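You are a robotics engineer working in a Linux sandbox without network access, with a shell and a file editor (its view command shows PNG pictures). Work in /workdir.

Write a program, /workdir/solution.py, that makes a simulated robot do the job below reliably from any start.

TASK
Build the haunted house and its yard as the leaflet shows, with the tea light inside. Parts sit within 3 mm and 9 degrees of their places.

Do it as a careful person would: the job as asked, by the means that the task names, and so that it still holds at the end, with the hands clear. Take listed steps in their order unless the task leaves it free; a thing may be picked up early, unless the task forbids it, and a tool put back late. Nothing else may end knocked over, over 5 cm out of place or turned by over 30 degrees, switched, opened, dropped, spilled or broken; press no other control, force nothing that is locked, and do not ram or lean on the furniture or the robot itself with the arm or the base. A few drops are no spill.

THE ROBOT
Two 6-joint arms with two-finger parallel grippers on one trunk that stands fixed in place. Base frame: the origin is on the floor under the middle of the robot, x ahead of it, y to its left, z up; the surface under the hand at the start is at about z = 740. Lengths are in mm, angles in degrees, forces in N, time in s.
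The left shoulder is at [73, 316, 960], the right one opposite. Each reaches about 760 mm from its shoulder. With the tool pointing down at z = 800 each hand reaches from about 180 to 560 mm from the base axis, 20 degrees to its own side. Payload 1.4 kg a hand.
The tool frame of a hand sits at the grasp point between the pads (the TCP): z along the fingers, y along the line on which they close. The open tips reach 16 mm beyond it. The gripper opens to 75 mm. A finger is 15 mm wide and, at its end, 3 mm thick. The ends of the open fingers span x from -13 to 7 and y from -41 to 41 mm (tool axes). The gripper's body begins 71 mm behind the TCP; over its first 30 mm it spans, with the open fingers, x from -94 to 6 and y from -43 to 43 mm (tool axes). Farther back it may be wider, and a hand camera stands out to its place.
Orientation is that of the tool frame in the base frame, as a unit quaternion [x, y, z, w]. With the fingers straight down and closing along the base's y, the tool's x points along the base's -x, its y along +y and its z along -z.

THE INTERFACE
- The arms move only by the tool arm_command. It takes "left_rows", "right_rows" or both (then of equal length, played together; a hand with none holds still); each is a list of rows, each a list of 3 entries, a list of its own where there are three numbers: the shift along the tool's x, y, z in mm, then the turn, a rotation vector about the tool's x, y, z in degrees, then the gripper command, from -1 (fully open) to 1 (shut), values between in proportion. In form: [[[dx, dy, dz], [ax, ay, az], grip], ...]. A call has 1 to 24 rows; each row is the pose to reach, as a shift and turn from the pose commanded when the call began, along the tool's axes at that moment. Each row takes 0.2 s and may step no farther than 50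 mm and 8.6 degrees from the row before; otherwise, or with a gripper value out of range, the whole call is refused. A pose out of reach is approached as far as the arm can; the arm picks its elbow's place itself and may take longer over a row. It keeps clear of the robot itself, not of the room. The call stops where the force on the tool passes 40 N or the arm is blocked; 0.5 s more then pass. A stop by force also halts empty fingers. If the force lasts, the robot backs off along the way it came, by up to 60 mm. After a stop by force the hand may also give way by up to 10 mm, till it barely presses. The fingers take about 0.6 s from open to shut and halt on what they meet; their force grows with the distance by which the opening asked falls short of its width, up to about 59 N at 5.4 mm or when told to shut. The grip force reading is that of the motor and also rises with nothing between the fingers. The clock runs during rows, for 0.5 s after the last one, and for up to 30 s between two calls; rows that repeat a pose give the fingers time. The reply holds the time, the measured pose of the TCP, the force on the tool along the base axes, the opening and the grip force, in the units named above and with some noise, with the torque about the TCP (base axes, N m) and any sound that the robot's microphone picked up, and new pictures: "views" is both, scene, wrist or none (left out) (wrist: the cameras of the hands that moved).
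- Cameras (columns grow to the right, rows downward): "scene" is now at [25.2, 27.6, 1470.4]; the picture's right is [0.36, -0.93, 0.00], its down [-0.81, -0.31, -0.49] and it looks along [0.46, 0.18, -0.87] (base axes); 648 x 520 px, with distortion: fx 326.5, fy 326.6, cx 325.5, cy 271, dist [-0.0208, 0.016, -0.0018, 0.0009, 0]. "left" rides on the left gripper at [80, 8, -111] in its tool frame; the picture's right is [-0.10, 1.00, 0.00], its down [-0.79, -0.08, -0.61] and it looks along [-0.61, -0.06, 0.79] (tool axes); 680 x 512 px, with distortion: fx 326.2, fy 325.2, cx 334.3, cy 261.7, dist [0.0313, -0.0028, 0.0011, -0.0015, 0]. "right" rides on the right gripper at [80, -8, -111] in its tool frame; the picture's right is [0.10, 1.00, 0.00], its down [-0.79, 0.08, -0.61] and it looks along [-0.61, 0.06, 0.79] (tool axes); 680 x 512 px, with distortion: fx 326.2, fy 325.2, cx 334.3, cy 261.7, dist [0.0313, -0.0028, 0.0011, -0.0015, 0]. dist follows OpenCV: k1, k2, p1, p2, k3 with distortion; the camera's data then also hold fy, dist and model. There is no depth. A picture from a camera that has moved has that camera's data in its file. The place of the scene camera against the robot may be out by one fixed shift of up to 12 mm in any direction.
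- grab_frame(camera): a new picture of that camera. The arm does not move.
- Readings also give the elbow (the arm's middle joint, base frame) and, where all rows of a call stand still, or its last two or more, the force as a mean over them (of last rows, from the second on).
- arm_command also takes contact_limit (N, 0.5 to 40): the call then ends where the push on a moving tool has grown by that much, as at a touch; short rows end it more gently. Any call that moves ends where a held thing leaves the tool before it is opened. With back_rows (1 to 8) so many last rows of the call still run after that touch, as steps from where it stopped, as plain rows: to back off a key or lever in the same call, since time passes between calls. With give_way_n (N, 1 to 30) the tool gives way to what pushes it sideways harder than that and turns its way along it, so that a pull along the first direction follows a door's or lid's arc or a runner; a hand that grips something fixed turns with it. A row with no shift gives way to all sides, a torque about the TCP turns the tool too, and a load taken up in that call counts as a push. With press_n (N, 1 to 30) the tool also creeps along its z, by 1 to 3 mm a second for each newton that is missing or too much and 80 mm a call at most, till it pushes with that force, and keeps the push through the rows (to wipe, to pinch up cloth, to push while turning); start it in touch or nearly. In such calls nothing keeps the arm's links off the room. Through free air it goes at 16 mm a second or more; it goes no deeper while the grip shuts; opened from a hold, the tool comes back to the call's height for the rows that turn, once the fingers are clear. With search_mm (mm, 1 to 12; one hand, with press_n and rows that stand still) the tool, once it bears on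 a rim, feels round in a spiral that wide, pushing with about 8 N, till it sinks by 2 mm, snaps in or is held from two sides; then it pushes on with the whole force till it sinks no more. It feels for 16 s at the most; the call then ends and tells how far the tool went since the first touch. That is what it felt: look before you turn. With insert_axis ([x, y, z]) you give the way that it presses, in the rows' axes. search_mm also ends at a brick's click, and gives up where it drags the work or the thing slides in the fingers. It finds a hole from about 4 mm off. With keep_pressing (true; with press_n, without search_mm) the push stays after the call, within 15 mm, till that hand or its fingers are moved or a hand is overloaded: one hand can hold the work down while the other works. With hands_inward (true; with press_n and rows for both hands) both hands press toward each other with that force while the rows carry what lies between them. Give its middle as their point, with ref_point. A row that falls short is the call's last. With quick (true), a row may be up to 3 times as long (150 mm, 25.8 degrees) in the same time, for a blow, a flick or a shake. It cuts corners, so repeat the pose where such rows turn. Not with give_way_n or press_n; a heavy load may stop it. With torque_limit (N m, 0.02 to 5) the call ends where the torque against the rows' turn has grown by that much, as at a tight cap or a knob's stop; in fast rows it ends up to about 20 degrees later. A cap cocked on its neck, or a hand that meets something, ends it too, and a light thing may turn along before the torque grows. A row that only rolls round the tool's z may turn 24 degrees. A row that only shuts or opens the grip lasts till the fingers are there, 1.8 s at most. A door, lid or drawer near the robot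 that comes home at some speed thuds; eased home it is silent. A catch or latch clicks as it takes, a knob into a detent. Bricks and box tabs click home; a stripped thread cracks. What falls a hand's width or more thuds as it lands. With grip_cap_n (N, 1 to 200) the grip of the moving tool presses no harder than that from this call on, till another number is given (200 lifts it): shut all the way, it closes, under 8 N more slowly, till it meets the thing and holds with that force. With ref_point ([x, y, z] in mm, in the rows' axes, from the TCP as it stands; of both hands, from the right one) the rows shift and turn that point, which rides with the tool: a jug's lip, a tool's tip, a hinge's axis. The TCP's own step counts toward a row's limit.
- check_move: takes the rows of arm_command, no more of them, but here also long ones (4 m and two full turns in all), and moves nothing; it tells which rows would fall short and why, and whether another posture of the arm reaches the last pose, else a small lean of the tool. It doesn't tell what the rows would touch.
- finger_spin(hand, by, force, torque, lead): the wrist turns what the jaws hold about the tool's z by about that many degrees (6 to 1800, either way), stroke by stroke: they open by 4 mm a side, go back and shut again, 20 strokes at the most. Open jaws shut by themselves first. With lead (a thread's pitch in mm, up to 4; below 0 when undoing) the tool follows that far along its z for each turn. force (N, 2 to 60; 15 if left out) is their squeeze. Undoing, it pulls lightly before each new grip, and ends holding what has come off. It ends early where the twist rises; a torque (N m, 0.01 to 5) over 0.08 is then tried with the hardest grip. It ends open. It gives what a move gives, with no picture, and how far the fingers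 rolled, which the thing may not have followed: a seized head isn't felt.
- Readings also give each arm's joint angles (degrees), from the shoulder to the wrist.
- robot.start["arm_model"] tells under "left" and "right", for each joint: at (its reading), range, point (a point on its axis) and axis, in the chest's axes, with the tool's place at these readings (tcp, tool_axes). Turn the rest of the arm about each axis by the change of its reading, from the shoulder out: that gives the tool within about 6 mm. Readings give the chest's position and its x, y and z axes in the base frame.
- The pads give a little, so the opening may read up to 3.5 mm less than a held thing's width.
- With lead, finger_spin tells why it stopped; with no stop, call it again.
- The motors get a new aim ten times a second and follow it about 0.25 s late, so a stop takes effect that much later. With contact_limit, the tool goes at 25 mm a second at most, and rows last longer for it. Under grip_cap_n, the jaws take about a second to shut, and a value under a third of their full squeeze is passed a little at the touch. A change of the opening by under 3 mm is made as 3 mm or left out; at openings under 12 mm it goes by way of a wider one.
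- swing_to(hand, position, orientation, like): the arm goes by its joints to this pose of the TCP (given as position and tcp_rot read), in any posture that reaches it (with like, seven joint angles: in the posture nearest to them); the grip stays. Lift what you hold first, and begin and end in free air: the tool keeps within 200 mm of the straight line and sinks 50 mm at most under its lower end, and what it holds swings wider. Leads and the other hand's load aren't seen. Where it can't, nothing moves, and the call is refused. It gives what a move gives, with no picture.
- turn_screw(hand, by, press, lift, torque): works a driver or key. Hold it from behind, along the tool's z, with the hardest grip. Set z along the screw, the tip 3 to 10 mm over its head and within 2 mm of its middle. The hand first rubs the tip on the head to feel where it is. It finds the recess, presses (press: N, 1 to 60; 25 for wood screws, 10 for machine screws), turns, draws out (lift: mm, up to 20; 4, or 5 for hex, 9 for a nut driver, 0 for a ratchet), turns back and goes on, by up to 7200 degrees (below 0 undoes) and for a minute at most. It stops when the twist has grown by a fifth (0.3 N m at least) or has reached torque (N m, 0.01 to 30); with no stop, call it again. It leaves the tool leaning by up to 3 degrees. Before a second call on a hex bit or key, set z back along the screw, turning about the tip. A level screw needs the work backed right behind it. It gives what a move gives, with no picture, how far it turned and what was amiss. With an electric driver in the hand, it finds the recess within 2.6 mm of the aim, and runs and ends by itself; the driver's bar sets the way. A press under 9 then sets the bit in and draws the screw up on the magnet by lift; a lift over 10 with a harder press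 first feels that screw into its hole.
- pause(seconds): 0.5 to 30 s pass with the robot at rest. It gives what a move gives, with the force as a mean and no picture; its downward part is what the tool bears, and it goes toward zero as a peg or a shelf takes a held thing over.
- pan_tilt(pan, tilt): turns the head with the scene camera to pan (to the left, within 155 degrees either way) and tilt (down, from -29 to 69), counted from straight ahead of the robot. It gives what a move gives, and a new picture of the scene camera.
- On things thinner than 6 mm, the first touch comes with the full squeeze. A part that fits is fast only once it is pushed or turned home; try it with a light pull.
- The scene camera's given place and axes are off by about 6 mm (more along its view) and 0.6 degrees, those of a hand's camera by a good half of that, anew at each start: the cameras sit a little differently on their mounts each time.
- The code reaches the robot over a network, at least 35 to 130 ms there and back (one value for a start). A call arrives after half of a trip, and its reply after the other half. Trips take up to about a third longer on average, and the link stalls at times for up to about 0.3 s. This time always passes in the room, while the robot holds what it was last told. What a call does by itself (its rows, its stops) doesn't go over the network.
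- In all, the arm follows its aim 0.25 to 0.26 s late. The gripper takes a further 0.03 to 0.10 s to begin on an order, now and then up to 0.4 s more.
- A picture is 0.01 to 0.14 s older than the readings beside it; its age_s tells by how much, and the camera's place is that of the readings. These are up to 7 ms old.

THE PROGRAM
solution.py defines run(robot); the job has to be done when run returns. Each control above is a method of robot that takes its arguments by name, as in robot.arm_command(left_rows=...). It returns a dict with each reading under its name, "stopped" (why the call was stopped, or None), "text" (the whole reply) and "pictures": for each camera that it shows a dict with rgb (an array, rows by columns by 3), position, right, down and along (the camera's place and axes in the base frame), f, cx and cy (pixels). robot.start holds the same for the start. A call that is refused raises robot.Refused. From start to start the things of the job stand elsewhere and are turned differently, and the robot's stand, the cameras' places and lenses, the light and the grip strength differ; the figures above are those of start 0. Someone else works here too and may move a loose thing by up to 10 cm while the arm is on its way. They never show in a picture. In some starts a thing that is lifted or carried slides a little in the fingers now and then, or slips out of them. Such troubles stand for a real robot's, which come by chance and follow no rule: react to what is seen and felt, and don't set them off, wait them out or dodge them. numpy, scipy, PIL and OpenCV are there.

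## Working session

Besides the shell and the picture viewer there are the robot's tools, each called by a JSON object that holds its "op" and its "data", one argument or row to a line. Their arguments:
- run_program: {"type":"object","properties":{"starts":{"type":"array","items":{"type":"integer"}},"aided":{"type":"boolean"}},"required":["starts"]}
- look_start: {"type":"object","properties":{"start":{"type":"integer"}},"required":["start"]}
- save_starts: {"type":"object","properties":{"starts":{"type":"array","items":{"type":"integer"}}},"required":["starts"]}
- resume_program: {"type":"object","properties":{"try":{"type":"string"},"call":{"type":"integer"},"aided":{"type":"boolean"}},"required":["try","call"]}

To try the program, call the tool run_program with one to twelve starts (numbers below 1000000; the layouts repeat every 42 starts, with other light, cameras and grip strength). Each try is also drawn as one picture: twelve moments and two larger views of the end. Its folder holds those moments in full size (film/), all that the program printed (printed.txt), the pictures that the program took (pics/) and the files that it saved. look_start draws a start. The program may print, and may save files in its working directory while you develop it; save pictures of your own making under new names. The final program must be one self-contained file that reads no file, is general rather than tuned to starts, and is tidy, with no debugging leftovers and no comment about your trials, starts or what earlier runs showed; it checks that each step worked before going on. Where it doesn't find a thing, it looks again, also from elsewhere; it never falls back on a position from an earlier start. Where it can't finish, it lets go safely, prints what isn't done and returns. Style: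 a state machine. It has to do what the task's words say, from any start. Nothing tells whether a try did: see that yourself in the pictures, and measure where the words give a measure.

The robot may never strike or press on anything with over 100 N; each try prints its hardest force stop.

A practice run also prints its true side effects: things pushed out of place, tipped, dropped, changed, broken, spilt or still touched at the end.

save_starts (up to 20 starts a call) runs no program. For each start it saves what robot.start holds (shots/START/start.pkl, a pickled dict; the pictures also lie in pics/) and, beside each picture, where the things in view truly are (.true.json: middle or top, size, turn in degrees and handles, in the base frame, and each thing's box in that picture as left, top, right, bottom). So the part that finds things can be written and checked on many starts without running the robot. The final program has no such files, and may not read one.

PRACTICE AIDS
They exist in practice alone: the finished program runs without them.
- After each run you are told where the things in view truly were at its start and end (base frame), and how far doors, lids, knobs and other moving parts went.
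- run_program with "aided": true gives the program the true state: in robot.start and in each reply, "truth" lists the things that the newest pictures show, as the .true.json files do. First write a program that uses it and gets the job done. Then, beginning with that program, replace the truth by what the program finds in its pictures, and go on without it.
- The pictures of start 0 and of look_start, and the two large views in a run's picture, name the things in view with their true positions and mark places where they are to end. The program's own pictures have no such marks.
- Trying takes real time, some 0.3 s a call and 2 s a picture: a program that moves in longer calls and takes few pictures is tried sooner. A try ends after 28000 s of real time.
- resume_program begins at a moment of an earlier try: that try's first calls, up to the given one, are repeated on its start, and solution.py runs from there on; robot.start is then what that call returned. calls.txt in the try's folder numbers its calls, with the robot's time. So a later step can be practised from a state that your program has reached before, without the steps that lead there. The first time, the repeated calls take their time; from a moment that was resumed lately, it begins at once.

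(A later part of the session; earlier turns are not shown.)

{"op": "run_program", "data": {
  "starts": [0,1,4,6,46,48,55,3],
  "aided": true
}}

```text
start 0: the program ran to its end; ended at 409 s after 189 calls; force stops 0; side effects: none; picture: runs/016_start0/film.png
truly, at the start (base frame, mm): yard base middle [504.0, 149.0, 746.0], turned -89.0 degrees; side wall middle [386.0, 512.0, 783.0], turned -90.0 degrees; side wall middle [385.0, 376.0, 783.0], turned -90.0 degrees; window gable middle [545.0, 375.0, 805.0], turned -90.0 degrees; door gable middle [546.0, 511.0, 805.0], turned -90.0 degrees; chimney ridge middle [321.0, 499.0, 775.0], turned -90.0 degrees; bat cutout middle [320.0, 364.0, 765.0], turned -90.0 degrees; forked tree middle [461.0, 503.0, 800.0], turned -90.0 degrees; tall tree middle [460.0, 383.0, 805.0], turned -90.0 degrees; gravestone cutout middle [465.0, -10.0, 768.0], turned -90.0 degrees; gravestone cutout middle [465.0, -145.0, 768.0], turned -90.0 degrees; ghost cutout middle [465.0, -80.0, 777.0], turned -90.0 degrees; yard pumpkin middle [465.0, -213.0, 770.0], turned -90.0 degrees; picket fence middle [535.0, -55.0, 767.0], turned -90.0 degrees; picket fence middle [535.0, -175.0, 767.0], turned -90.0 degrees; roof board middle [310.0, -12.0, 763.0], turned 175.0 degrees
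truly, at the end (base frame, mm): yard base middle [390.0, 151.0, 746.0], turned -88.0 degrees; side wall middle [429.0, 229.0, 783.0], turned -178.0 degrees; side wall middle [432.0, 146.0, 783.0], turned 2.0 degrees; window gable middle [511.0, 369.0, 805.0], turned -86.0 degrees; door gable middle [501.0, 505.0, 805.0], turned -86.0 degrees; chimney ridge middle [278.0, 475.0, 775.0], turned -86.0 degrees; bat cutout middle [288.0, 340.0, 765.0], turned -86.0 degrees; forked tree middle [417.0, 490.0, 800.0], turned -86.0 degrees; tall tree middle [426.0, 371.0, 805.0], turned -86.0 degrees; gravestone cutout middle [465.0, -10.0, 768.0], turned -90.0 degrees; gravestone cutout middle [465.0, -145.0, 768.0], turned -90.0 degrees; ghost cutout middle [465.0, -80.0, 777.0], turned -90.0 degrees; yard pumpkin middle [465.0, -213.0, 770.0], turned -90.0 degrees; picket fence middle [535.0, -55.0, 767.0], turned -90.0 degrees; picket fence middle [535.0, -175.0, 767.0], turned -90.0 degrees; roof board middle [363.0, -48.0, 763.0], turned -90.0 degrees
180 check: the left roof board does not sit in its place
378 fit: the right wall does not go in
409 Not done: window gable, door gable, ridge, left roof board, right roof board, bat, forked tree, tall tree, pumpkin, ghost, left gravestone, right gravestone, left fence, right fence

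start 1: the program ran to its end; ended at 238 s after 113 calls; force stops 0; side effects: none; picture: runs/016_start1/film.png
truly, at the start (base frame, mm): yard base middle [390.0, 17.0, 746.0], turned -93.0 degrees; side wall middle [255.0, 363.0, 783.0], turned -91.0 degrees; side wall middle [253.0, 227.0, 783.0], turned -91.0 degrees; window gable middle [413.0, 225.0, 805.0], turned -91.0 degrees; door gable middle [415.0, 361.0, 805.0], turned -91.0 degrees; chimney ridge middle [189.0, 351.0, 775.0], turned -91.0 degrees; bat cutout middle [187.0, 216.0, 765.0], turned -91.0 degrees; forked tree middle [330.0, 354.0, 800.0], turned -91.0 degrees; tall tree middle [328.0, 234.0, 805.0], turned -91.0 degrees; gravestone cutout middle [340.0, -157.0, 768.0], turned -85.0 degrees; gravestone cutout middle [350.0, -292.0, 768.0], turned -85.0 degrees; ghost cutout middle [345.0, -227.0, 777.0], turned -85.0 degrees; yard pumpkin middle [356.0, -359.0, 770.0], turned -85.0 degrees; picket fence middle [413.0, -196.0, 767.0], turned -85.0 degrees; picket fence middle [423.0, -316.0, 767.0], turned -85.0 degrees; roof board middle [262.0, -168.0, 763.0], turned -162.0 degrees
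truly, at the end (base frame, mm): yard base middle [366.0, 26.0, 746.0], turned -88.0 degrees; side wall middle [255.0, 363.0, 783.0], turned -91.0 degrees; side wall middle [253.0, 227.0, 783.0], turned -91.0 degrees; window gable middle [413.0, 225.0, 805.0], turned -91.0 degrees; door gable middle [415.0, 361.0, 805.0], turned -91.0 degrees; chimney ridge middle [189.0, 351.0, 775.0], turned -91.0 degrees; bat cutout middle [187.0, 216.0, 765.0], turned -91.0 degrees; forked tree middle [330.0, 354.0, 800.0], turned -91.0 degrees; tall tree middle [328.0, 234.0, 805.0], turned -91.0 degrees; gravestone cutout middle [340.0, -157.0, 768.0], turned -85.0 degrees; gravestone cutout middle [350.0, -292.0, 768.0], turned -85.0 degrees; ghost cutout middle [345.0, -227.0, 777.0], turned -85.0 degrees; yard pumpkin middle [356.0, -359.0, 770.0], turned -85.0 degrees; picket fence middle [413.0, -196.0, 767.0], turned -85.0 degrees; picket fence middle [423.0, -316.0, 767.0], turned -85.0 degrees; roof board middle [262.0, -168.0, 763.0], turned -162.0 degrees
162 fit: the tea light does not go in
195 fit: the tea light does not go in
225 fit: the tea light does not go in
238 Not done: tea light, left wall, right wall, window gable, door gable, ridge, left roof board, right roof board, bat, forked tree, tall tree, pumpkin, ghost, left gravestone, right gravestone, left fence, right fence

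start 4: the program ran to its end; ended at 362 s after 212 calls; force stops 1, the hardest at 40 N; side effects: none; picture: runs/016_start4/film.png
truly, at the start (base frame, mm): yard base middle [425.0, 60.0, 746.0], turned -90.0 degrees; side wall middle [318.0, 399.0, 783.0], turned -88.0 degrees; side wall middle [322.0, 263.0, 783.0], turned -88.0 degrees; window gable middle [481.0, 268.0, 805.0], turned -88.0 degrees; door gable middle [478.0, 404.0, 805.0], turned -88.0 degrees; chimney ridge middle [253.0, 384.0, 775.0], turned -88.0 degrees; bat cutout middle [257.0, 249.0, 765.0], turned -88.0 degrees; forked tree middle [393.0, 393.0, 800.0], turned -88.0 degrees; tall tree middle [396.0, 273.0, 805.0], turned -88.0 degrees; gravestone cutout middle [395.0, -101.0, 768.0], turned -87.0 degrees; gravestone cutout middle [402.0, -236.0, 768.0], turned -87.0 degrees; ghost cutout middle [399.0, -171.0, 777.0], turned -87.0 degrees; yard pumpkin middle [406.0, -304.0, 770.0], turned -87.0 degrees; picket fence middle [467.0, -143.0, 767.0], turned -87.0 degrees; picket fence middle [474.0, -262.0, 767.0], turned -87.0 degrees; roof board middle [242.0, -114.0, 763.0], turned -56.0 degrees
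truly, at the end (base frame, mm): yard base middle [405.0, 38.0, 746.0], turned -87.0 degrees; side wall middle [438.0, 163.0, 752.0], turned 1.0 degrees; side wall middle [322.0, 263.0, 783.0], turned -88.0 degrees; window gable middle [481.0, 268.0, 805.0], turned -88.0 degrees; door gable middle [478.0, 404.0, 805.0], turned -88.0 degrees; chimney ridge middle [253.0, 384.0, 775.0], turned -88.0 degrees; bat cutout middle [257.0, 249.0, 765.0], turned -88.0 degrees; forked tree middle [393.0, 393.0, 800.0], turned -88.0 degrees; tall tree middle [396.0, 273.0, 805.0], turned -88.0 degrees; gravestone cutout middle [395.0, -102.0, 768.0], turned -87.0 degrees; gravestone cutout middle [402.0, -236.0, 768.0], turned -87.0 degrees; ghost cutout middle [399.0, -172.0, 777.0], turned -87.0 degrees; yard pumpkin middle [406.0, -304.0, 770.0], turned -87.0 degrees; picket fence middle [467.0, -143.0, 767.0], turned -87.0 degrees; picket fence middle [473.0, -263.0, 767.0], turned -87.0 degrees; roof board middle [242.0, -114.0, 763.0], turned -56.0 degrees
142 fit: the tea light does not go in
188 fit: the tea light does not go in
279 fit: the left wall does not go in
317 fit: the left wall does not go in
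349 fit: the left arm stopped: stopped in row 6 (left hand): the force on the tool passed its limit at 40 N (the readings are from after the stop); the commanded pose is now the measured one
362 Not done: left wall, right wall, window gable, door gable, ridge, left roof board, right roof board, bat, forked tree, tall tree, pumpkin, ghost, left gravestone, right gravestone, left fence, right fence

start 6: the program ran to its end; ended at 237 s after 123 calls; force stops 0; side effects: none; picture: runs/016_start6/film.png
truly, at the start (base frame, mm): yard base middle [425.0, 60.0, 746.0], turned -90.0 degrees; side wall middle [319.0, 404.0, 783.0], turned -86.0 degrees; side wall middle [329.0, 269.0, 783.0], turned -86.0 degrees; window gable middle [488.0, 280.0, 805.0], turned -86.0 degrees; door gable middle [478.0, 416.0, 805.0], turned -86.0 degrees; chimney ridge middle [255.0, 386.0, 775.0], turned -86.0 degrees; bat cutout middle [265.0, 252.0, 765.0], turned -86.0 degrees; forked tree middle [394.0, 402.0, 800.0], turned -86.0 degrees; tall tree middle [403.0, 282.0, 805.0], turned -86.0 degrees; gravestone cutout middle [415.0, -110.0, 768.0], turned -90.0 degrees; gravestone cutout middle [415.0, -245.0, 768.0], turned -90.0 degrees; ghost cutout middle [415.0, -180.0, 777.0], turned -90.0 degrees; yard pumpkin middle [415.0, -313.0, 770.0], turned -90.0 degrees; picket fence middle [485.0, -155.0, 767.0], turned -90.0 degrees; picket fence middle [485.0, -275.0, 767.0], turned -90.0 degrees; roof board middle [353.0, -87.0, 763.0], turned -169.0 degrees
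truly, at the end (base frame, mm): yard base middle [406.0, 44.0, 746.0], turned -90.0 degrees; side wall middle [319.0, 404.0, 783.0], turned -86.0 degrees; side wall middle [329.0, 269.0, 783.0], turned -86.0 degrees; window gable middle [488.0, 280.0, 805.0], turned -86.0 degrees; door gable middle [478.0, 416.0, 805.0], turned -86.0 degrees; chimney ridge middle [255.0, 386.0, 775.0], turned -86.0 degrees; bat cutout middle [265.0, 252.0, 765.0], turned -86.0 degrees; forked tree middle [394.0, 402.0, 800.0], turned -86.0 degrees; tall tree middle [403.0, 282.0, 805.0], turned -86.0 degrees; gravestone cutout middle [415.0, -110.0, 768.0], turned -90.0 degrees; gravestone cutout middle [415.0, -245.0, 768.0], turned -90.0 degrees; ghost cutout middle [415.0, -180.0, 777.0], turned -90.0 degrees; yard pumpkin middle [415.0, -313.0, 770.0], turned -90.0 degrees; picket fence middle [485.0, -155.0, 767.0], turned -90.0 degrees; picket fence middle [485.0, -275.0, 767.0], turned -90.0 degrees; roof board middle [353.0, -87.0, 763.0], turned -169.0 degrees
141 fit: the tea light does not go in
177 fit: the tea light does not go in
223 fit: the tea light does not go in
237 Not done: tea light, left wall, right wall, window gable, door gable, ridge, left roof board, right roof board, bat, forked tree, tall tree, pumpkin, ghost, left gravestone, right gravestone, left fence, right fence

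start 46: the program ran to its end; ended at 407 s after 235 calls; force stops 0; side effects: none; picture: runs/016_start46/film.png
truly, at the start (base frame, mm): yard base middle [425.0, 60.0, 746.0], turned -90.0 degrees; side wall middle [318.0, 399.0, 783.0], turned -88.0 degrees; side wall middle [321.0, 263.0, 783.0], turned -88.0 degrees; window gable middle [481.0, 268.0, 805.0], turned -88.0 degrees; door gable middle [478.0, 404.0, 805.0], turned -88.0 degrees; chimney ridge middle [253.0, 384.0, 775.0], turned -88.0 degrees; bat cutout middle [257.0, 249.0, 765.0], turned -88.0 degrees; forked tree middle [393.0, 393.0, 800.0], turned -88.0 degrees; tall tree middle [396.0, 273.0, 805.0], turned -88.0 degrees; gravestone cutout middle [395.0, -101.0, 768.0], turned -87.0 degrees; gravestone cutout middle [402.0, -236.0, 768.0], turned -87.0 degrees; ghost cutout middle [399.0, -171.0, 777.0], turned -87.0 degrees; yard pumpkin middle [406.0, -304.0, 770.0], turned -87.0 degrees; picket fence middle [467.0, -142.0, 767.0], turned -87.0 degrees; picket fence middle [474.0, -262.0, 767.0], turned -87.0 degrees; roof board middle [242.0, -114.0, 763.0], turned -56.0 degrees
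truly, at the end (base frame, mm): yard base middle [420.0, 60.0, 746.0], turned -91.0 degrees; side wall middle [318.0, 399.0, 783.0], turned -88.0 degrees; side wall middle [321.0, 263.0, 783.0], turned -88.0 degrees; window gable middle [481.0, 268.0, 805.0], turned -88.0 degrees; door gable middle [478.0, 404.0, 805.0], turned -88.0 degrees; chimney ridge middle [253.0, 384.0, 775.0], turned -88.0 degrees; bat cutout middle [257.0, 249.0, 765.0], turned -88.0 degrees; forked tree middle [474.0, -15.0, 800.0], turned -91.0 degrees; tall tree middle [474.0, -15.0, 813.0], turned -1.0 degrees; gravestone cutout middle [402.0, 12.0, 768.0], turned -91.0 degrees; gravestone cutout middle [401.0, -32.0, 768.0], turned -91.0 degrees; ghost cutout middle [370.0, 146.0, 777.0], turned -91.0 degrees; yard pumpkin middle [362.0, 39.0, 770.0], turned -91.0 degrees; picket fence middle [467.0, -142.0, 767.0], turned -87.0 degrees; picket fence middle [474.0, -262.0, 767.0], turned -87.0 degrees; roof board middle [242.0, -114.0, 763.0], turned -56.0 degrees
161 fit: the forked tree does not go in
407 Not done: left fence, right fence

start 48: the program ran to its end; ended at 397 s after 234 calls; force stops 0; side effects: none; picture: runs/016_start48/film.png
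truly, at the start (base frame, mm): yard base middle [425.0, 60.0, 746.0], turned -90.0 degrees; side wall middle [319.0, 404.0, 783.0], turned -86.0 degrees; side wall middle [329.0, 269.0, 783.0], turned -86.0 degrees; window gable middle [488.0, 280.0, 805.0], turned -86.0 degrees; door gable middle [478.0, 416.0, 805.0], turned -86.0 degrees; chimney ridge middle [255.0, 386.0, 775.0], turned -86.0 degrees; bat cutout middle [265.0, 252.0, 765.0], turned -86.0 degrees; forked tree middle [394.0, 402.0, 800.0], turned -86.0 degrees; tall tree middle [403.0, 282.0, 805.0], turned -86.0 degrees; gravestone cutout middle [415.0, -110.0, 768.0], turned -90.0 degrees; gravestone cutout middle [415.0, -245.0, 768.0], turned -90.0 degrees; ghost cutout middle [415.0, -180.0, 777.0], turned -90.0 degrees; yard pumpkin middle [415.0, -313.0, 770.0], turned -90.0 degrees; picket fence middle [485.0, -155.0, 767.0], turned -90.0 degrees; picket fence middle [485.0, -275.0, 767.0], turned -90.0 degrees; roof board middle [353.0, -87.0, 763.0], turned -169.0 degrees
truly, at the end (base frame, mm): yard base middle [423.0, 60.0, 746.0], turned -90.0 degrees; side wall middle [319.0, 404.0, 783.0], turned -86.0 degrees; side wall middle [329.0, 269.0, 783.0], turned -86.0 degrees; window gable middle [488.0, 280.0, 805.0], turned -86.0 degrees; door gable middle [478.0, 416.0, 805.0], turned -86.0 degrees; chimney ridge middle [255.0, 386.0, 775.0], turned -86.0 degrees; bat cutout middle [265.0, 252.0, 765.0], turned -86.0 degrees; forked tree middle [478.0, -14.0, 800.0], turned -89.0 degrees; tall tree middle [478.0, -14.0, 813.0], turned 1.0 degrees; gravestone cutout middle [405.0, 12.0, 768.0], turned -90.0 degrees; gravestone cutout middle [405.0, -32.0, 768.0], turned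 -90.0 degrees; ghost cutout middle [371.0, 145.0, 777.0], turned -90.0 degrees; yard pumpkin middle [365.0, 38.0, 770.0], turned -90.0 degrees; picket fence middle [327.0, 130.0, 768.0], turned -90.0 degrees; picket fence middle [327.0, -11.0, 768.0], turned -90.0 degrees; roof board middle [314.0, -140.0, 763.0], turned 90.0 degrees
397 The haunted house and its yard are built.

start 55: the program ran to its end; ended at 406 s after 222 calls; force stops 0; side effects: none; picture: runs/016_start55/film.png
truly, at the start (base frame, mm): yard base middle [383.0, 63.0, 746.0], turned -87.0 degrees; side wall middle [314.0, 413.0, 783.0], turned -93.0 degrees; side wall middle [308.0, 278.0, 783.0], turned -93.0 degrees; window gable middle [468.0, 270.0, 805.0], turned -93.0 degrees; door gable middle [474.0, 406.0, 805.0], turned -93.0 degrees; chimney ridge middle [249.0, 403.0, 775.0], turned -93.0 degrees; bat cutout middle [242.0, 269.0, 765.0], turned -93.0 degrees; forked tree middle [389.0, 402.0, 800.0], turned -93.0 degrees; tall tree middle [383.0, 282.0, 805.0], turned -93.0 degrees; gravestone cutout middle [408.0, -109.0, 768.0], turned -91.0 degrees; gravestone cutout middle [405.0, -244.0, 768.0], turned -91.0 degrees; ghost cutout middle [406.0, -179.0, 777.0], turned -91.0 degrees; yard pumpkin middle [403.0, -312.0, 770.0], turned -91.0 degrees; picket fence middle [477.0, -156.0, 767.0], turned -91.0 degrees; picket fence middle [474.0, -276.0, 767.0], turned -91.0 degrees; roof board middle [307.0, -137.0, 763.0], turned -91.0 degrees
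truly, at the end (base frame, mm): yard base middle [380.0, 63.0, 746.0], turned -87.0 degrees; side wall middle [314.0, 413.0, 783.0], turned -93.0 degrees; side wall middle [308.0, 278.0, 783.0], turned -93.0 degrees; window gable middle [468.0, 270.0, 805.0], turned -93.0 degrees; door gable middle [474.0, 406.0, 805.0], turned -93.0 degrees; chimney ridge middle [249.0, 403.0, 775.0], turned -93.0 degrees; bat cutout middle [242.0, 269.0, 765.0], turned -93.0 degrees; forked tree middle [438.0, -9.0, 800.0], turned -87.0 degrees; tall tree middle [438.0, -9.0, 813.0], turned 3.0 degrees; gravestone cutout middle [364.0, 14.0, 768.0], turned -87.0 degrees; gravestone cutout middle [366.0, -30.0, 768.0], turned -87.0 degrees; ghost cutout middle [324.0, 145.0, 777.0], turned -87.0 degrees; yard pumpkin middle [323.0, 38.0, 770.0], turned -87.0 degrees; picket fence middle [281.0, 128.0, 768.0], turned -87.0 degrees; picket fence middle [473.0, -276.0, 767.0], turned -92.0 degrees; roof board middle [307.0, -137.0, 763.0], turned -92.0 degrees
178 check: the tall tree does not sit in its place
243 fit: the left arm stopped: row 19 (row 19: the arm would meet the other arm; short by 24.0 mm and 4.0 degrees)
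406 Not done: right fence

start 3: the program ran to its end; ended at 412 s after 219 calls; force stops 0; side effects: none; picture: runs/016_start3/film.png
truly, at the start (base frame, mm): yard base middle [503.0, 67.0, 746.0], turned -86.0 degrees; side wall middle [435.0, 413.0, 783.0], turned -88.0 degrees; side wall middle [439.0, 277.0, 783.0], turned -88.0 degrees; window gable middle [599.0, 282.0, 805.0], turned -88.0 degrees; door gable middle [595.0, 418.0, 805.0], turned -88.0 degrees; chimney ridge middle [371.0, 398.0, 775.0], turned -88.0 degrees; bat cutout middle [374.0, 264.0, 765.0], turned -88.0 degrees; forked tree middle [511.0, 407.0, 800.0], turned -88.0 degrees; tall tree middle [514.0, 287.0, 805.0], turned -88.0 degrees; gravestone cutout middle [515.0, -104.0, 768.0], turned -86.0 degrees; gravestone cutout middle [523.0, -239.0, 768.0], turned -86.0 degrees; ghost cutout middle [519.0, -174.0, 777.0], turned -86.0 degrees; yard pumpkin middle [528.0, -307.0, 770.0], turned -86.0 degrees; picket fence middle [587.0, -144.0, 767.0], turned -86.0 degrees; picket fence middle [595.0, -264.0, 767.0], turned -86.0 degrees; roof board middle [417.0, -140.0, 763.0], turned -86.0 degrees
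truly, at the end (base frame, mm): yard base middle [501.0, 66.0, 746.0], turned -86.0 degrees; side wall middle [435.0, 413.0, 783.0], turned -88.0 degrees; side wall middle [439.0, 277.0, 783.0], turned -88.0 degrees; window gable middle [599.0, 282.0, 805.0], turned -88.0 degrees; door gable middle [595.0, 418.0, 805.0], turned -88.0 degrees; chimney ridge middle [371.0, 398.0, 775.0], turned -88.0 degrees; bat cutout middle [374.0, 264.0, 765.0], turned -88.0 degrees; forked tree middle [560.0, -4.0, 800.0], turned -86.0 degrees; tall tree middle [560.0, -4.0, 813.0], turned 4.0 degrees; gravestone cutout middle [486.0, 17.0, 768.0], turned -86.0 degrees; gravestone cutout middle [489.0, -27.0, 768.0], turned -86.0 degrees; ghost cutout middle [443.0, 147.0, 777.0], turned -86.0 degrees; yard pumpkin middle [444.0, 40.0, 770.0], turned -86.0 degrees; picket fence middle [587.0, -144.0, 767.0], turned -86.0 degrees; picket fence middle [595.0, -264.0, 767.0], turned -86.0 degrees; roof board middle [446.0, -148.0, 763.0], turned -84.0 degrees
106 calibrate: the right roof board is not where it was
412 Not done: left fence, right fence
```

```bash
cd /workdir; cat tmp/plan.txt | cut -c1-230; ls runs/016_start1 | head -20; ls runs/016_start1/pics | head; tail -qn1 runs/016_*/log.txt
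```

```text
 0 base 504,149,-89 front 290 cpu 24+4 base(-90,20,-10;3) stop:ridge10 stop:pumpk5 stop:ghost5
 1 base 390,17,-93 front 162 cpu 28+4 FAIL:wgable FAIL:ridge stop:lrboard9 FAIL:bat
 2 base 486,149,-90 front 263 cpu 56+5 base(-120,0,10;3) FAIL:rrboard stop:pumpk5 stop:ghost6
 3 base 503,67,-86 front 338 cpu 32+12 lrack(-38,-15,0;1) stop:tlight8 stop:wgable7 lrboard=7 stop:ftree9 stop:pumpk5
 4 base 425,60,-90 front 219 cpu 8+7 stop:wgable10 stop:rrboard9 stop:ftree5 stop:pumpk5
 5 base 450,129,-177 front 316 cpu 70+8 lrack(-38,0,-6;1) base(-30,-20,0;2) FAIL:lrboard FAIL:pumpk stop:ghost8 stop:rgrave10 E:rgrave stop:lfence8
 6 base 425,60,-90 front 225 cpu 5+4 stop:wgable6 stop:ftree5 stop:pumpk5
 7 base 406,-34,-88 front 227 cpu 7+6 stop:lrboard9 stop:ftree5 stop:pumpk5
 8 base 475,10,-90 front 290 cpu 6+6 stop:wgable9 stop:lrboard9 stop:ftree5 stop:pumpk6
 9 base 478,8,-89 front 276 cpu 30+7 aside:rrboard base(-90,0,-0;2) stop:lrboard8 stop:rrboard8 stop:ftree6 stop:pumpk5
10 base 525,110,-90 front 328 cpu 21+3 base(-120,0,-10;2) stop:pumpk5
11 base 500,45,10 front 323 cpu 83+10 aside:rrboard base(-120,0,10;2) stop:rrboard9 stop:ghost5 FAIL:lgrave stop:rgrave9 E:rgrave
12 base 392,64,-95 front 290 cpu 6+5 stop:ftree5 stop:pumpk5
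13 base 383,63,-87 front 215 cpu 5+6 stop:pumpk5 stop:ghost6
14 base 586,-40,-89 front 369 cpu 40+5 lrack(-38,-15,6;1) rrack(-38,15,-6;1) FAIL:tlight FAIL:wgable FAIL:dgable FAIL:lrboard stop:rrboard10 FAIL:bat FAIL:ftree stop:ttree7 stop:ghost6
15 base 389,52,-88 front 282 cpu 6+6 stop:ftree6 stop:pumpk5 ghost=7
16 base 496,60,-85 front 291 cpu 32+6 base(-90,20,-10;3) tlight=7 stop:lrboard9 stop:ftree5 stop:pumpk5 stop:ghost6
17 base 447,68,-87 front 220 cpu 14+6 FAIL:wgable stop:ridge10 FAIL:ftree stop:pumpk5
18 base 465,15,10 front 340 cpu 55+6 lrack(-38,0,0;1) base(-60,0,0;2) stop:rrboard10 stop:ghost6 FAIL:lgrave E:rgrave
19 base 457,163,-94 front 286 cpu 6+6 wgable=8 stop:ridge10 stop:pumpk5 stop:ghost5
20 base 498,3,-88 front 271 cpu 28+6 aside:lrboard base(-90,0,0;3) stop:ftree6 stop:pumpk5
21 base 455,167,-89 front 240 cpu 43+5 base(-60,20,-10;3) FAIL:ridge stop:pumpk5 stop:ghost5
22 base 535,162,-92 front 337 cpu 19+8 lrack(-38,-15,-0;1) stop:tlight9 FAIL:wgable stop:ridge11 stop:lrboard9 FAIL:ftree stop:pumpk6 lgrave=7 FAIL:lfence
23 base 303,15,94 front 190 cpu 29+2 FAIL:tlight FAIL:ridge FAIL:bat
24 base 443,115,178 front 289 cpu 100+10 aside:lrboard base(-30,-20,-0;2) FAIL:lrboard aside:lrboard aside:lrboard aside:lrboard aside:lrboard aside:lrboard aside:lrboard aside:lrboard aside:lrboard FAIL:pumpk stop:ghost7
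25 base 383,-49,-5 front 233 cpu 75+5 aside:rrboard base(-60,0,-0;2) FAIL:ghost
26 base 425,-40,-90 front 232 cpu 40+8 aside:rrboard base(-30,0,10;3) stop:lrboard8 stop:rrboard10 stop:ftree5
27 base 394,65,-90 front 180 cpu 49+3 base(0,0,-10;4) stop:wgable7 FAIL:ridge FAIL:bat
28 base 551,16,-96 front 339 cpu 50+5 lrack(-38,-15,6;1) base(-90,0,10;4) stop:lrboard8 stop:ftree5 stop:ghost6
29 base 491,109,-95 front 279 cpu 42+3 base(-90,20,0;4) FAIL:rrboard stop:pumpk5
30 base 470,119,-89 front 267 cpu 26+4 aside:rrboard base(-60,0,-0;2) stop:pumpk5 stop:ghost6
31 base 539,-42,4 front 311 cpu 62+11 aside:rrboard base(-150,-20,-0;2) stop:ftree14 E:ftree ftree=7 stop:ghost10 E:rgrave
32 base 454,108,-91 front 263 cpu 10+12 stop:tlight9 stop:ridge9 stop:ftree5 stop:pumpk5
33 base 488,5,-91 front 336 cpu 6+6 stop:wgable11 dgable=6 stop:lrboard8 stop:ftree5 stop:pumpk6 stop:ghost6
34 base 471,51,-92 front 267 cpu 5+4 stop:wgable9 stop:ftree5 stop:pumpk5
35 base 410,11,-81 front 224 cpu 8+8 stop:lrboard10 stop:ftree8
36 base 500,109,-89 front 286 cpu 28+5 aside:rrboard base(-90,0,-10;4) stop:lrboard8 stop:pumpk5 stop:ghost6
37 base 491,167,-87 front 275 cpu 23+3 base(-120,-20,-10;3) stop:pumpk5
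38 base 508,-2,-89 front 278 cpu 24+4 base(-90,20,10;3) stop:lrboard8 stop:ftree6
39 base 458,12,-89 front 271 cpu 4+4 stop:lrboard8 stop:ftree5 stop:pumpk5 stop:ghost6
40 base 443,22,-91 front 286 cpu 5+5 stop:lrboard8 stop:ftree5 stop:pumpk5 stop:ghost6
41 base 525,110,-90 front 318 cpu 15+2 base(-120,0,0;3) stop:pumpk5
calls.pkl
calls.txt
ck_0026.pkl
ck_0032.pkl
ck_0057.pkl
ck_0084.pkl
film
film.png
fit_0003.pkl
fit_0005.pkl
fit_0007.pkl
fit_0009.pkl
fit_0011.pkl
fit_0014.pkl
fit_0016.pkl
fit_0018.pkl
fit_0020.pkl
fit_0022.pkl
fit_0024.pkl
fit_0026.pkl
000_left.json
000_left.png
000_right.json
000_right.png
000_scene.json
000_scene.png
004_scene.json
004_scene.png
007_left.json
007_left.png
 409.1 #189 end rss 184 cpu 144.324291504
 237.6 #113 end rss 182 cpu 93.429432891
 412.0 #219 end rss 206 cpu 136.790953949
 362.4 #212 end rss 179 cpu 88.332034233
 407.0 #235 end rss 179 cpu 102.236471697
 396.9 #234 end rss 181 cpu 96.468689605
 405.6 #222 end rss 180 cpu 108.695860454
 237.2 #123 end rss 181 cpu 61.585195379
```

```bash
cd /workdir; grep -v '^ *[0-9.]* #[0-9]* *(' runs/016_start1/log.txt | grep -v TRUTH | cut -c1-170 | head -150
```

```text
   0.0 #0 SURVEY tea light cpu 1
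   3.1 #1     l travel<park rows 12 lag [-1.6 0.6 1.2] w 75.2 F [-0.1 -2.1 -3.2] 
   5.9 #2     r travel<park rows 11 lag [-0.3 0.0 0.3] w 75.2 F [1.8 -0.7 1.7] 
   5.9 #3       s base: ok sh 0.89 am 227 su 3 d [4.9 11.3 -10.3 -0.1 -0.1 2.8]
   5.9 #3       s left rack: ok sh 0.80 am 392 su 1 d [-4.3 1.3 2.4 0.0 0.3 -1.2]
   5.9 #3       s right rack: ok sh 0.81 am 226 su 3 d [4.0 -4.1 4.2 -0.0 -0.4 -1.5]
   5.9 #3       s left roof board: ok sh 0.86 am 43 su 0 d [1.4 -3.1 0.3 0.5 0.1 -1.5]
   5.9 #3       s right roof board: ok sh 0.80 am 54 su 1 d [-0.3 -4.3 0.7 0.6 0.0 5.4]
   5.9 #3       s tea light: ok sh 1.00 am 18 su 0 d [-1.5 -0.7 0.7 -1.7 -1.5 -0.0]
   5.9 #3   at base [391.2 11.2 752.0] yaw -93.0 tilt 0.0
   5.9 #3   at left rack [310.7 289.1 752.0] yaw -91.1 tilt 0.0
   5.9 #3   at right rack [319.4 -272.3 752.0] yaw -85.4 tilt 0.0
   5.9 #3   at left roof board [249.6 -289.1 752.3] yaw -85.4 tilt 0.5
   5.9 #3   at right roof board [267.7 -173.5 752.6] yaw -162.6 tilt 0.6
   5.9 #3   at tea light [258.4 -379.6 748.6] yaw 0.0 tilt 2.3
   5.9 #3 CALIBRATE tea light cpu 10
  18.8 #4     l travel<go rows 13 lag [-1.9 -3.0 -4.7] w 75.2 F [0.7 0.3 0.6] 
  18.8 #5       l fingers: ok sh 0.75 am 67 su 4 d [-5.4 1.1 6.7 0.1 -0.0 -0.2]
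  18.8 #5       l base: ok sh 0.87 am 555 su 2 d [-9.8 -5.7 -3.7 -1.3 0.7 -0.4]
  18.8 #5       l left rack: ok sh 0.68 am 150 su 1 d [0.1 0.9 -0.7 0.1 -0.1 -0.0]
  18.8 #5       l right rack: ok sh 0.92 am 425 su 2 d [-0.6 -0.9 0.7 -0.1 -0.1 -0.2]
  21.6 #6     l travel<go rows 5 lag [0.3 -1.8 -1.8] w 75.2 F [2.7 -2.7 1.2] 
  21.6 #7       l fingers: ok sh 0.75 am 67 su 0 d [0.0 -0.0 0.0 0.0 -0.0 -0.0]
  21.6 #7       l base: ok sh 0.97 am 476 su 3 d [-0.9 -1.1 1.1 0.1 0.2 -0.1]
  21.6 #7       l left rack: ok sh 0.90 am 194 su 2 d [-0.2 -0.3 0.6 -0.1 0.0 -0.0]
  21.6 #7       l right rack: ok sh 0.92 am 425 su 3 d [-0.8 -0.4 0.9 -0.1 -0.2 -0.1]
  26.1 #8     l travel<go rows 17 lag [-1.1 -0.2 -1.7] w 75.2 F [0.3 1.0 1.3] 
  26.1 #9       l base: ok sh 0.91 am 492 su 5 d [1.2 -0.5 2.2 0.2 -0.0 -0.4]
  26.1 #9       l left rack: ok sh 0.96 am 431 su 7 d [-0.1 0.0 1.6 -0.4 0.1 -0.1]
  26.1 #9       l right rack: ok sh 0.88 am 102 su 2 d [-0.2 0.5 0.2 0.1 -0.0 -0.0]
  28.3 #10     l travel<go rows 5 lag [-1.2 -1.0 0.6] w 75.2 F [1.9 -4.2 0.3] 
  28.3 #11       l base: ok sh 0.94 am 464 su 6 d [2.8 1.7 1.1 0.4 -0.5 0.1]
  28.3 #11       l left rack: ok sh 0.94 am 714 su 2 d [0.0 -0.0 0.4 -0.2 0.0 0.0]
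  28.3 #11       l right rack: ok sh 0.89 am 428 su 3 d [-0.6 -0.1 0.8 0.0 -0.1 -0.0]
  34.1 #12     l travel<park rows 23 lag [-1.2 0.8 2.0] w 75.2 F [0.6 -0.7 -0.4] 
  37.6 #13     r travel<go rows 13 lag [-0.0 1.5 -3.3] w 75.2 F [-0.6 -0.9 1.7] 
  37.6 #14       r fingers: ok sh 0.72 am 66 su 4 d [-2.4 -3.0 4.3 -0.1 0.0 0.3]
  37.6 #14       r base: ok sh 0.78 am 450 su 5 d [-7.3 -1.0 0.4 0.7 -0.4 -0.7]
  37.6 #14       r left rack: ok sh 0.83 am 958 su 2 d [0.1 -0.5 0.2 0.1 0.0 0.1]
  37.6 #14       r right rack: ok sh 0.92 am 214 su 8 d [-0.7 -0.5 0.8 0.1 -0.1 -0.1]
  41.0 #15     r travel<go rows 8 lag [0.5 0.9 0.1] w 75.2 F [-7.2 -8.6 -3.3] 
  41.0 #16       r fingers: ok sh 0.62 am 56 su 0 d [0.0 0.0 0.0 -0.0 -0.0 0.0]
  41.0 #16       r base: ok sh 0.89 am 484 su 2 d [-0.8 0.2 1.8 0.2 0.1 0.1]
  41.0 #16       r left rack: ok sh 0.87 am 651 su 1 d [0.1 -0.2 0.6 -0.1 0.1 0.1]
  41.0 #16       r right rack: ok sh 0.96 am 51 su 1 d [0.0 0.3 0.2 0.0 -0.0 0.0]
  43.6 #17     r travel<go rows 7 lag [-0.5 -0.1 1.5] w 75.2 F [1.1 2.4 0.3] 
  43.6 #18       r base: ok sh 0.92 am 516 su 19 d [-4.4 -0.4 4.6 0.5 0.8 -0.4]
  43.6 #18       r left rack: ok sh 0.92 am 433 su 5 d [0.0 -0.2 1.1 -0.2 0.1 -0.0]
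  43.6 #18       r right rack: ok sh 0.93 am 21 su 1 d [0.1 -0.1 0.3 0.0 -0.0 -0.0]
  46.7 #19     r travel<go rows 9 lag [0.7 0.2 0.5] w 75.2 F [0.5 2.7 -0.4] 
  46.7 #20       r base: ok sh 0.95 am 523 su 3 d [-0.1 1.4 0.9 0.2 0.1 -0.3]
  46.7 #20       r left rack: ok sh 0.95 am 230 su 1 d [-0.1 0.1 0.4 -0.0 0.0 -0.0]
  46.7 #20       r right rack: ok sh 0.88 am 28 su 0 d [-0.1 -0.0 -0.1 0.0 0.0 0.0]
  52.4 #21     r travel<go rows 19 lag [-0.4 -0.5 -1.9] w 75.2 F [-1.4 0.2 -0.4] 
  52.4 #22       r base: ok sh 0.98 am 56 su 4 d [0.3 -4.1 -1.1 -0.6 -0.1 0.1]
  52.4 #22       r right rack: ok sh 0.88 am 236 su 5 d [0.1 0.3 1.0 -0.2 -0.1 0.1]
  52.4 #22       r left roof board: ok sh 0.86 am 161 su 13 d [1.9 -0.7 0.1 -8.0 -14.8 -0.1]
  52.4 #22       r left roof board: ok sh 0.86 am 285 su 1 d [0.3 -1.0 1.3 -0.5 -0.7 -0.2]
  68.3 #23     r travel<go rows 10 lag [-0.8 1.2 -2.3] w 75.2 F [-0.9 -0.5 0.4] 
  68.3 #24       r base: ok sh 0.95 am 336 su 6 d [-0.8 -0.7 -0.1 -0.3 0.1 -0.1]
  68.3 #24       r right rack: ok sh 0.87 am 280 su 3 d [-0.0 -0.3 0.4 0.0 -0.1 -0.0]
  68.3 #24       r right roof board: ok sh 0.80 am 191 su 17 d [1.7 -1.5 4.4 -9.4 -16.9 0.0]
  68.3 #24       r right roof board: ok sh 0.77 am 247 su 1 d [0.1 0.1 1.3 -0.4 0.1 0.2]
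  83.2 #25     r travel<go rows 10 lag [-2.1 1.7 -2.9] w 75.2 F [0.5 -0.1 0.9] 
  83.2 #26       r base: ok sh 0.93 am 216 su 8 d [1.7 -0.7 -2.9 0.1 -0.4 0.2]
  83.2 #26       r left rack: ok sh 0.85 am 194 su 1 d [0.1 -0.2 0.0 0.1 0.0 0.1]
  83.2 #26       r right rack: ok sh 0.95 am 222 su 18 d [2.0 -0.5 1.3 -0.1 -0.1 -0.0]
  83.2 #26       r tea light: ok sh 0.99 am 52 su 2 d [-2.6 4.2 3.5 -0.3 -0.4 -0.0]
  83.2 #26       r tea light: ok sh 1.00 am 54 su 0 d [-0.1 0.1 0.3 0.0 -0.2 -0.0]
  83.2 #26   at base [392.8 11.9 751.6] yaw -93.3 tilt 0.1
  83.2 #26   at left rack [314.0 290.4 752.2] yaw -91.4 tilt 0.0
  83.2 #26   at right rack [318.0 -268.6 752.2] yaw -86.0 tilt 0.0
  83.2 #26   at left roof board [249.2 -285.6 752.9] yaw -86.0 tilt 0.8
  83.2 #26   at right roof board [267.9 -170.8 753.2] yaw -162.8 tilt 0.4
  83.2 #26   at tea light [255.5 -373.1 752.3] yaw 0.0 tilt 0.2
  83.2 #26 ARRANGE tea light cpu 44
  83.2 #26   at base [392.8 11.9 751.6] yaw -93.3 tilt 0.1
  83.2 #26   at left rack [314.0 290.4 752.2] yaw -91.4 tilt 0.0
  83.2 #26   at right rack [318.0 -268.6 752.2] yaw -86.0 tilt 0.0
  83.2 #26   at left roof board [249.2 -285.6 752.9] yaw -86.0 tilt 0.8
  83.2 #26   at right roof board [267.9 -170.8 753.2] yaw -162.8 tilt 0.4
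  83.2 #26   at tea light [255.5 -373.1 752.3] yaw 0.0 tilt 0.2
  83.2 #26 PLAN tea light cpu 78
  83.2 #26   hop tea light right grasp 43 cost 3.5 to place
  83.2 #26 PICK tea light cpu 79
 116.6 #27     r travel<go rows 14 lag [0.6 0.2 0.2] w 55.2 F [3.1 -1.2 0.0] 
 116.6 #28       r fingers: ok sh 0.76 am 69 su 0 d [0.0 0.0 0.0 -0.0 -0.0 0.0]
 116.6 #28       r right rack: ok sh 0.90 am 436 su 5 d [0.6 -0.3 0.9 0.0 -0.1 0.1]
 116.6 #28       r tea light: ok sh 0.97 am 50 su 1 d [-0.0 -0.2 0.5 -0.5 -0.2 -0.0]
 118.5 #29     r slide<take_hold rows 4 lag [-1.4 2.1 -1.7] w 55.2 F [-0.3 -1.6 3.4] 
 118.5 #30       r fingers: ok sh 0.64 am 58 su 0 d [-0.0 0.0 0.0 0.0 -0.0 -0.0]
 118.5 #30       r right rack: ok sh 0.80 am 270 su 2 d [-0.5 -1.0 -0.1 -0.1 -0.0 0.1]
 118.5 #30       r tea light: ok sh 0.94 am 52 su 1 d [-0.0 0.2 0.1 -0.1 -0.0 -0.0]
 121.1 #31     r jaws<take_hold rows 2 lag [-1.0 0.6 -1.1] w 36.0 F [-1.6 -0.5 0.8] 
 122.2 #32     r slide<draw_out rows 3 lag [1.0 -0.5 1.7] w 36.0 F [0.1 -0.4 -2.2] 
 122.2 #32 CARRY tea light cpu 80
 133.1 #34     r travel<go rows 40 lag [1.8 0.7 -1.2] w 36.0 F [-1.0 -2.1 0.2] 
 133.1 #34 FIT tea light cpu 82
 133.1 #35       r base: ok sh 0.89 am 409 su 8 d [-1.3 2.3 2.0 0.2 0.2 -0.0]
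 133.1 #35       r tea light: ok sh 0.75 am 43 su 0 d [0.1 -0.2 0.4 -0.2 -0.1 -0.0]
 135.1 #36     r slide<hover rows 1 lag [2.0 -1.8 -2.6] w 36.0 F [1.2 1.1 2.3] state [-1.0 0.5 14.3 8.6 0.3 0.5] edge [-0.8 -0.7 3.4]
 135.9 #37     r slide<settle rows 1 lag [0.7 -0.1 -0.7] w 36.0 F [1.1 3.0 -1.6] state [1.5 1.6 12.2 9.2 -0.1 0.2] edge [1.5 -1.9 1.2]
 136.7 #38     r slide<settle rows 1 lag [2.0 0.1 1.3] w 36.0 F [-0.4 -1.5 -0.8] state [0.6 1.6 14.6 9.2 -0.2 0.1] edge [0.7 -1.9 3.6]
 138.6 #39     r follow<hook rows 7 lag [-9.3 4.0 -6.8] w 36.0 F [5.8 7.8 -0.5] state [1.2 -3.8 2.3 7.4 -0.5 0.2] edge [1.3 3.7 -8.1]
 140.2 #40     r follow<hook rows 5 lag [-9.3 -1.8 -11.1] w 36.0 F [2.1 3.7 1.9] state [1.2 -6.1 0.6 2.8 -0.2 0.5] edge [1.3 6.1 -8.3]
 141.3 #41     r relax<back_out rows 2 lag [-0.6 -0.1 -1.2] w 36.0 F [4.1 6.0 -1.7] state [0.6 -5.7 1.8 3.0 -0.0 0.4] edge [0.7 5.6 -7.2]
 142.8 #42     r slide<draw_out rows 4 lag [-0.2 2.3 5.4] w 36.0 F [2.7 5.4 -2.6] state [0.4 -3.8 19.1 3.1 -0.3 0.4] edge [0.5 3.8 10.1]
 143.9 #43     r slide<back_out rows 3 lag [-1.2 0.7 -0.9] w 36.0 F [-1.7 -4.6 0.5] state [0.7 5.6 22.5 8.7 -0.4 -0.2] edge [0.6 -5.8 11.7]
 143.9 #44       r base: ok sh 0.89 am 390 su 6 d [-1.4 -2.1 0.3 -0.0 0.1 0.4]
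 143.9 #44       r tea light: ok sh 0.75 am 43 su 0 d [0.0 -0.0 0.1 -0.2 -0.1 0.0]
 145.7 #45     r slide<hover rows 1 lag [-2.2 -0.9 -3.8] w 36.0 F [5.1 7.4 -1.2] state [-0.4 3.1 13.7 8.8 0.1 -0.3] edge [-0.5 -3.4 2.8]
 147.7 #46     r follow<hook rows 7 lag [-9.1 4.6 -6.9] w 36.0 F [0.0 -2.5 0.7] state [2.1 -5.3 2.4 7.6 -0.7 0.5] edge [2.3 5.1 -8.1]
 149.3 #47     r follow<hook rows 5 lag [-9.2 -1.4 -11.2] w 36.0 F [-0.3 -0.2 0.4] state [1.6 -5.9 0.6 2.8 -0.1 0.2] edge [1.7 5.9 -8.3]
 150.3 #48     r relax<back_out rows 2 lag [-0.4 -0.3 -0.9] w 36.0 F [4.2 6.6 -1.1] state [1.0 -4.8 1.5 3.2 0.0 0.1] edge [1.1 4.8 -7.5]
 151.6 #49     r slide<draw_out rows 4 lag [0.4 3.2 5.6] w 36.0 F [3.1 6.2 -3.6] state [2.0 -3.7 19.0 3.3 -0.3 0.1] edge [2.0 3.7 9.9]
 152.8 #50     r slide<back_out rows 3 lag [0.1 0.6 -1.6] w 36.0 F [-1.3 -1.2 0.8] state [1.4 4.7 23.2 8.7 -0.2 -0.6] edge [1.2 -4.9 12.4]
 152.8 #51       r base: ok sh 0.85 am 375 su 12 d [-1.5 -3.2 0.3 -0.1 0.0 0.6]
 152.8 #51       r tea light: ok sh 0.75 am 43 su 0 d [0.0 -0.0 -0.0 -0.0 -0.0 -0.0]
 154.6 #52     r slide<hover rows 1 lag [-1.3 0.2 -3.4] w 36.0 F [4.7 5.1 -1.0] state [0.8 3.1 13.2 8.8 -0.2 0.2] edge [0.9 -3.4 2.3]
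 156.6 #53     r follow<hook rows 7 lag [-9.1 4.4 -6.3] w 36.0 F [-0.7 -7.2 1.6] state [2.0 -5.3 1.9 7.7 -0.7 0.4] edge [2.1 5.2 -8.6]
 158.2 #54     r follow<hook rows 5 lag [-9.1 -1.3 -10.7] w 36.0 F [0.3 1.8 3.2] state [2.2 -5.7 0.2 3.1 -0.6 0.2] edge [2.2 5.7 -8.8]
 159.1 #55     r relax<back_out rows 2 lag [-0.8 0.1 -1.4] w 36.0 F [1.9 3.2 -0.3] state [1.5 -5.0 1.6 3.3 -0.4 0.1] edge [1.6 5.0 -7.5]
 160.7 #56     r slide<draw_out rows 5 lag [1.9 2.5 6.0] w 36.0 F [-2.6 -4.4 -1.9] state [3.1 -4.5 18.5 3.5 -0.7 0.1] edge [3.1 4.5 9.4]
 161.7 #57     r slide<back_out rows 2 lag [-0.3 0.0 -2.2] w 36.0 F [-2.9 -4.0 1.1] state [0.7 4.5 23.8 8.8 -0.0 -0.5] edge [0.6 -4.8 12.9]
 161.7 #57 PRINT fit: the tea light does not go in
 161.7 #57 RECOVER tea light cpu 85
 161.7 #57 CARRY tea light cpu 85
 162.9 #58     r travel<go rows 3 lag [0.1 1.1 2.5] w 36.0 F [5.0 7.6 -2.2] 
 162.9 #58 FIT tea light cpu 85
 162.9 #59       r base: ok sh 0.88 am 394 su 18 d [-2.1 -3.3 0.8 0.0 0.1 0.7]
 162.9 #59       r tea light: ok sh 0.75 am 43 su 0 d [0.0 -0.0 -0.0 -0.1 -0.1 -0.0]
 164.9 #60     r slide<hover rows 1 lag [-1.2 -0.4 -4.7] w 36.0 F [-3.0 -6.2 1.9] state [0.5 2.6 14.6 8.7 -0.2 0.0] edge [0.5 -2.8 3.7]
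 166.9 #61     r follow<hook rows 7 lag [-8.6 4.3 -5.8] w 36.0 F [0.4 -3.8 0.8] state [2.5 -5.7 1.5 7.6 -0.8 0.3] edge [2.6 5.5 -9.0]
 168.6 #62     r follow<hook rows 5 lag [-8.6 -1.1 -10.1] w 36.0 F [-1.1 -3.7 1.7] state [2.6 -6.1 -0.3 2.7 -0.4 0.3] edge [2.7 6.0 -9.1]
 169.5 #63     r relax<back_out rows 2 lag [-0.5 -0.1 -1.5] w 36.0 F [2.7 6.4 -1.1] state [2.0 -5.7 1.2 2.9 -0.1 0.3] edge [2.1 5.7 -7.7]
 171.1 #64     r slide<draw_out rows 5 lag [1.3 0.4 4.8] w 36.0 F [-1.4 -2.3 -1.1] state [1.4 -5.5 19.6 3.0 -0.1 0.2] edge [1.5 5.4 10.6]
 172.3 #65     r slide<back_out rows 3 lag [0.5 0.9 -0.6] w 36.0 F [-1.3 -2.8 0.5] state [2.0 3.6 22.3 8.5 -0.2 -0.2] edge [1.9 -3.9 11.5]
 172.3 #66       r base: ok sh 0.85 am 383 su 15 d [-1.3 -3.9 0.2 -0.1 0.0 0.7]
 172.3 #66       r tea light: ok sh 0.75 am 43 su 0 d [0.0 0.0 -0.0 0.0 0.0 -0.0]
 174.6 #67     r slide<hover rows 1 lag [-0.6 0.8 -1.3] w 36.0 F [-2.5 -5.1 1.6] state [1.9 3.2 11.2 9.0 -0.6 -0.0] edge [1.9 -3.4 0.3]
 175.3 #68     r slide<settle rows 1 lag [1.1 1.5 5.2] w 36.0 F [2.1 4.7 -2.2] state [1.4 2.3 11.6 9.0 -0.3 0.0] edge [1.4 -2.5 0.6]
 176.1 #69     r slide<settle rows 1 lag [2.2 2.0 6.3] w 36.0 F [-0.2 -0.8 -1.1] state [0.8 2.7 11.8 9.0 -0.3 0.0] edge [0.8 -2.9 0.8]
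 178.1 #70     r follow<hook rows 7 lag [-9.1 3.8 -7.2] w 36.0 F [0.7 -3.7 1.8] state [1.7 -5.8 2.7 7.4 -0.5 0.5] edge [1.9 5.6 -7.7]
 179.7 #71     r follow<hook rows 5 lag [-8.1 -2.2 -10.7] w 36.0 F [-1.5 -0.9 1.3] state [2.3 -7.0 0.2 2.9 -0.5 0.3] edge [2.5 7.0 -8.7]
 180.6 #72     r relax<back_out rows 2 lag [-1.1 0.4 -1.2] w 36.0 F [2.0 5.2 0.5] state [1.8 -5.8 1.4 3.3 -0.4 0.2] edge [1.8 5.8 -7.7]
 182.2 #73     r slide<draw_out rows 5 lag [0.9 1.2 4.4] w 36.0 F [-0.1 2.5 -0.3] state [1.5 -5.6 20.0 3.3 -0.2 0.3] edge [1.6 5.6 10.9]
 183.2 #74     r slide<back_out rows 2 lag [-0.4 0.8 -1.5] w 36.0 F [0.6 -0.7 -0.2] state [1.3 5.1 23.1 8.7 -0.4 -0.4] edge [1.2 -5.3 12.3]
 183.2 #75       r base: ok sh 0.86 am 381 su 24 d [-2.0 -4.7 -0.2 -0.2 0.1 0.9]
 183.2 #75       r tea light: ok sh 0.76 am 43 su 0 d [0.0 -0.0 0.0 -0.1 -0.1 -0.0]
 185.2 #76     r slide<hover rows 1 lag [-0.2 0.6 -2.7] w 36.0 F [0.4 1.3 1.4] state [2.0 2.6 12.5 8.9 -0.3 0.1] edge [2.1 -2.9 1.6]
```

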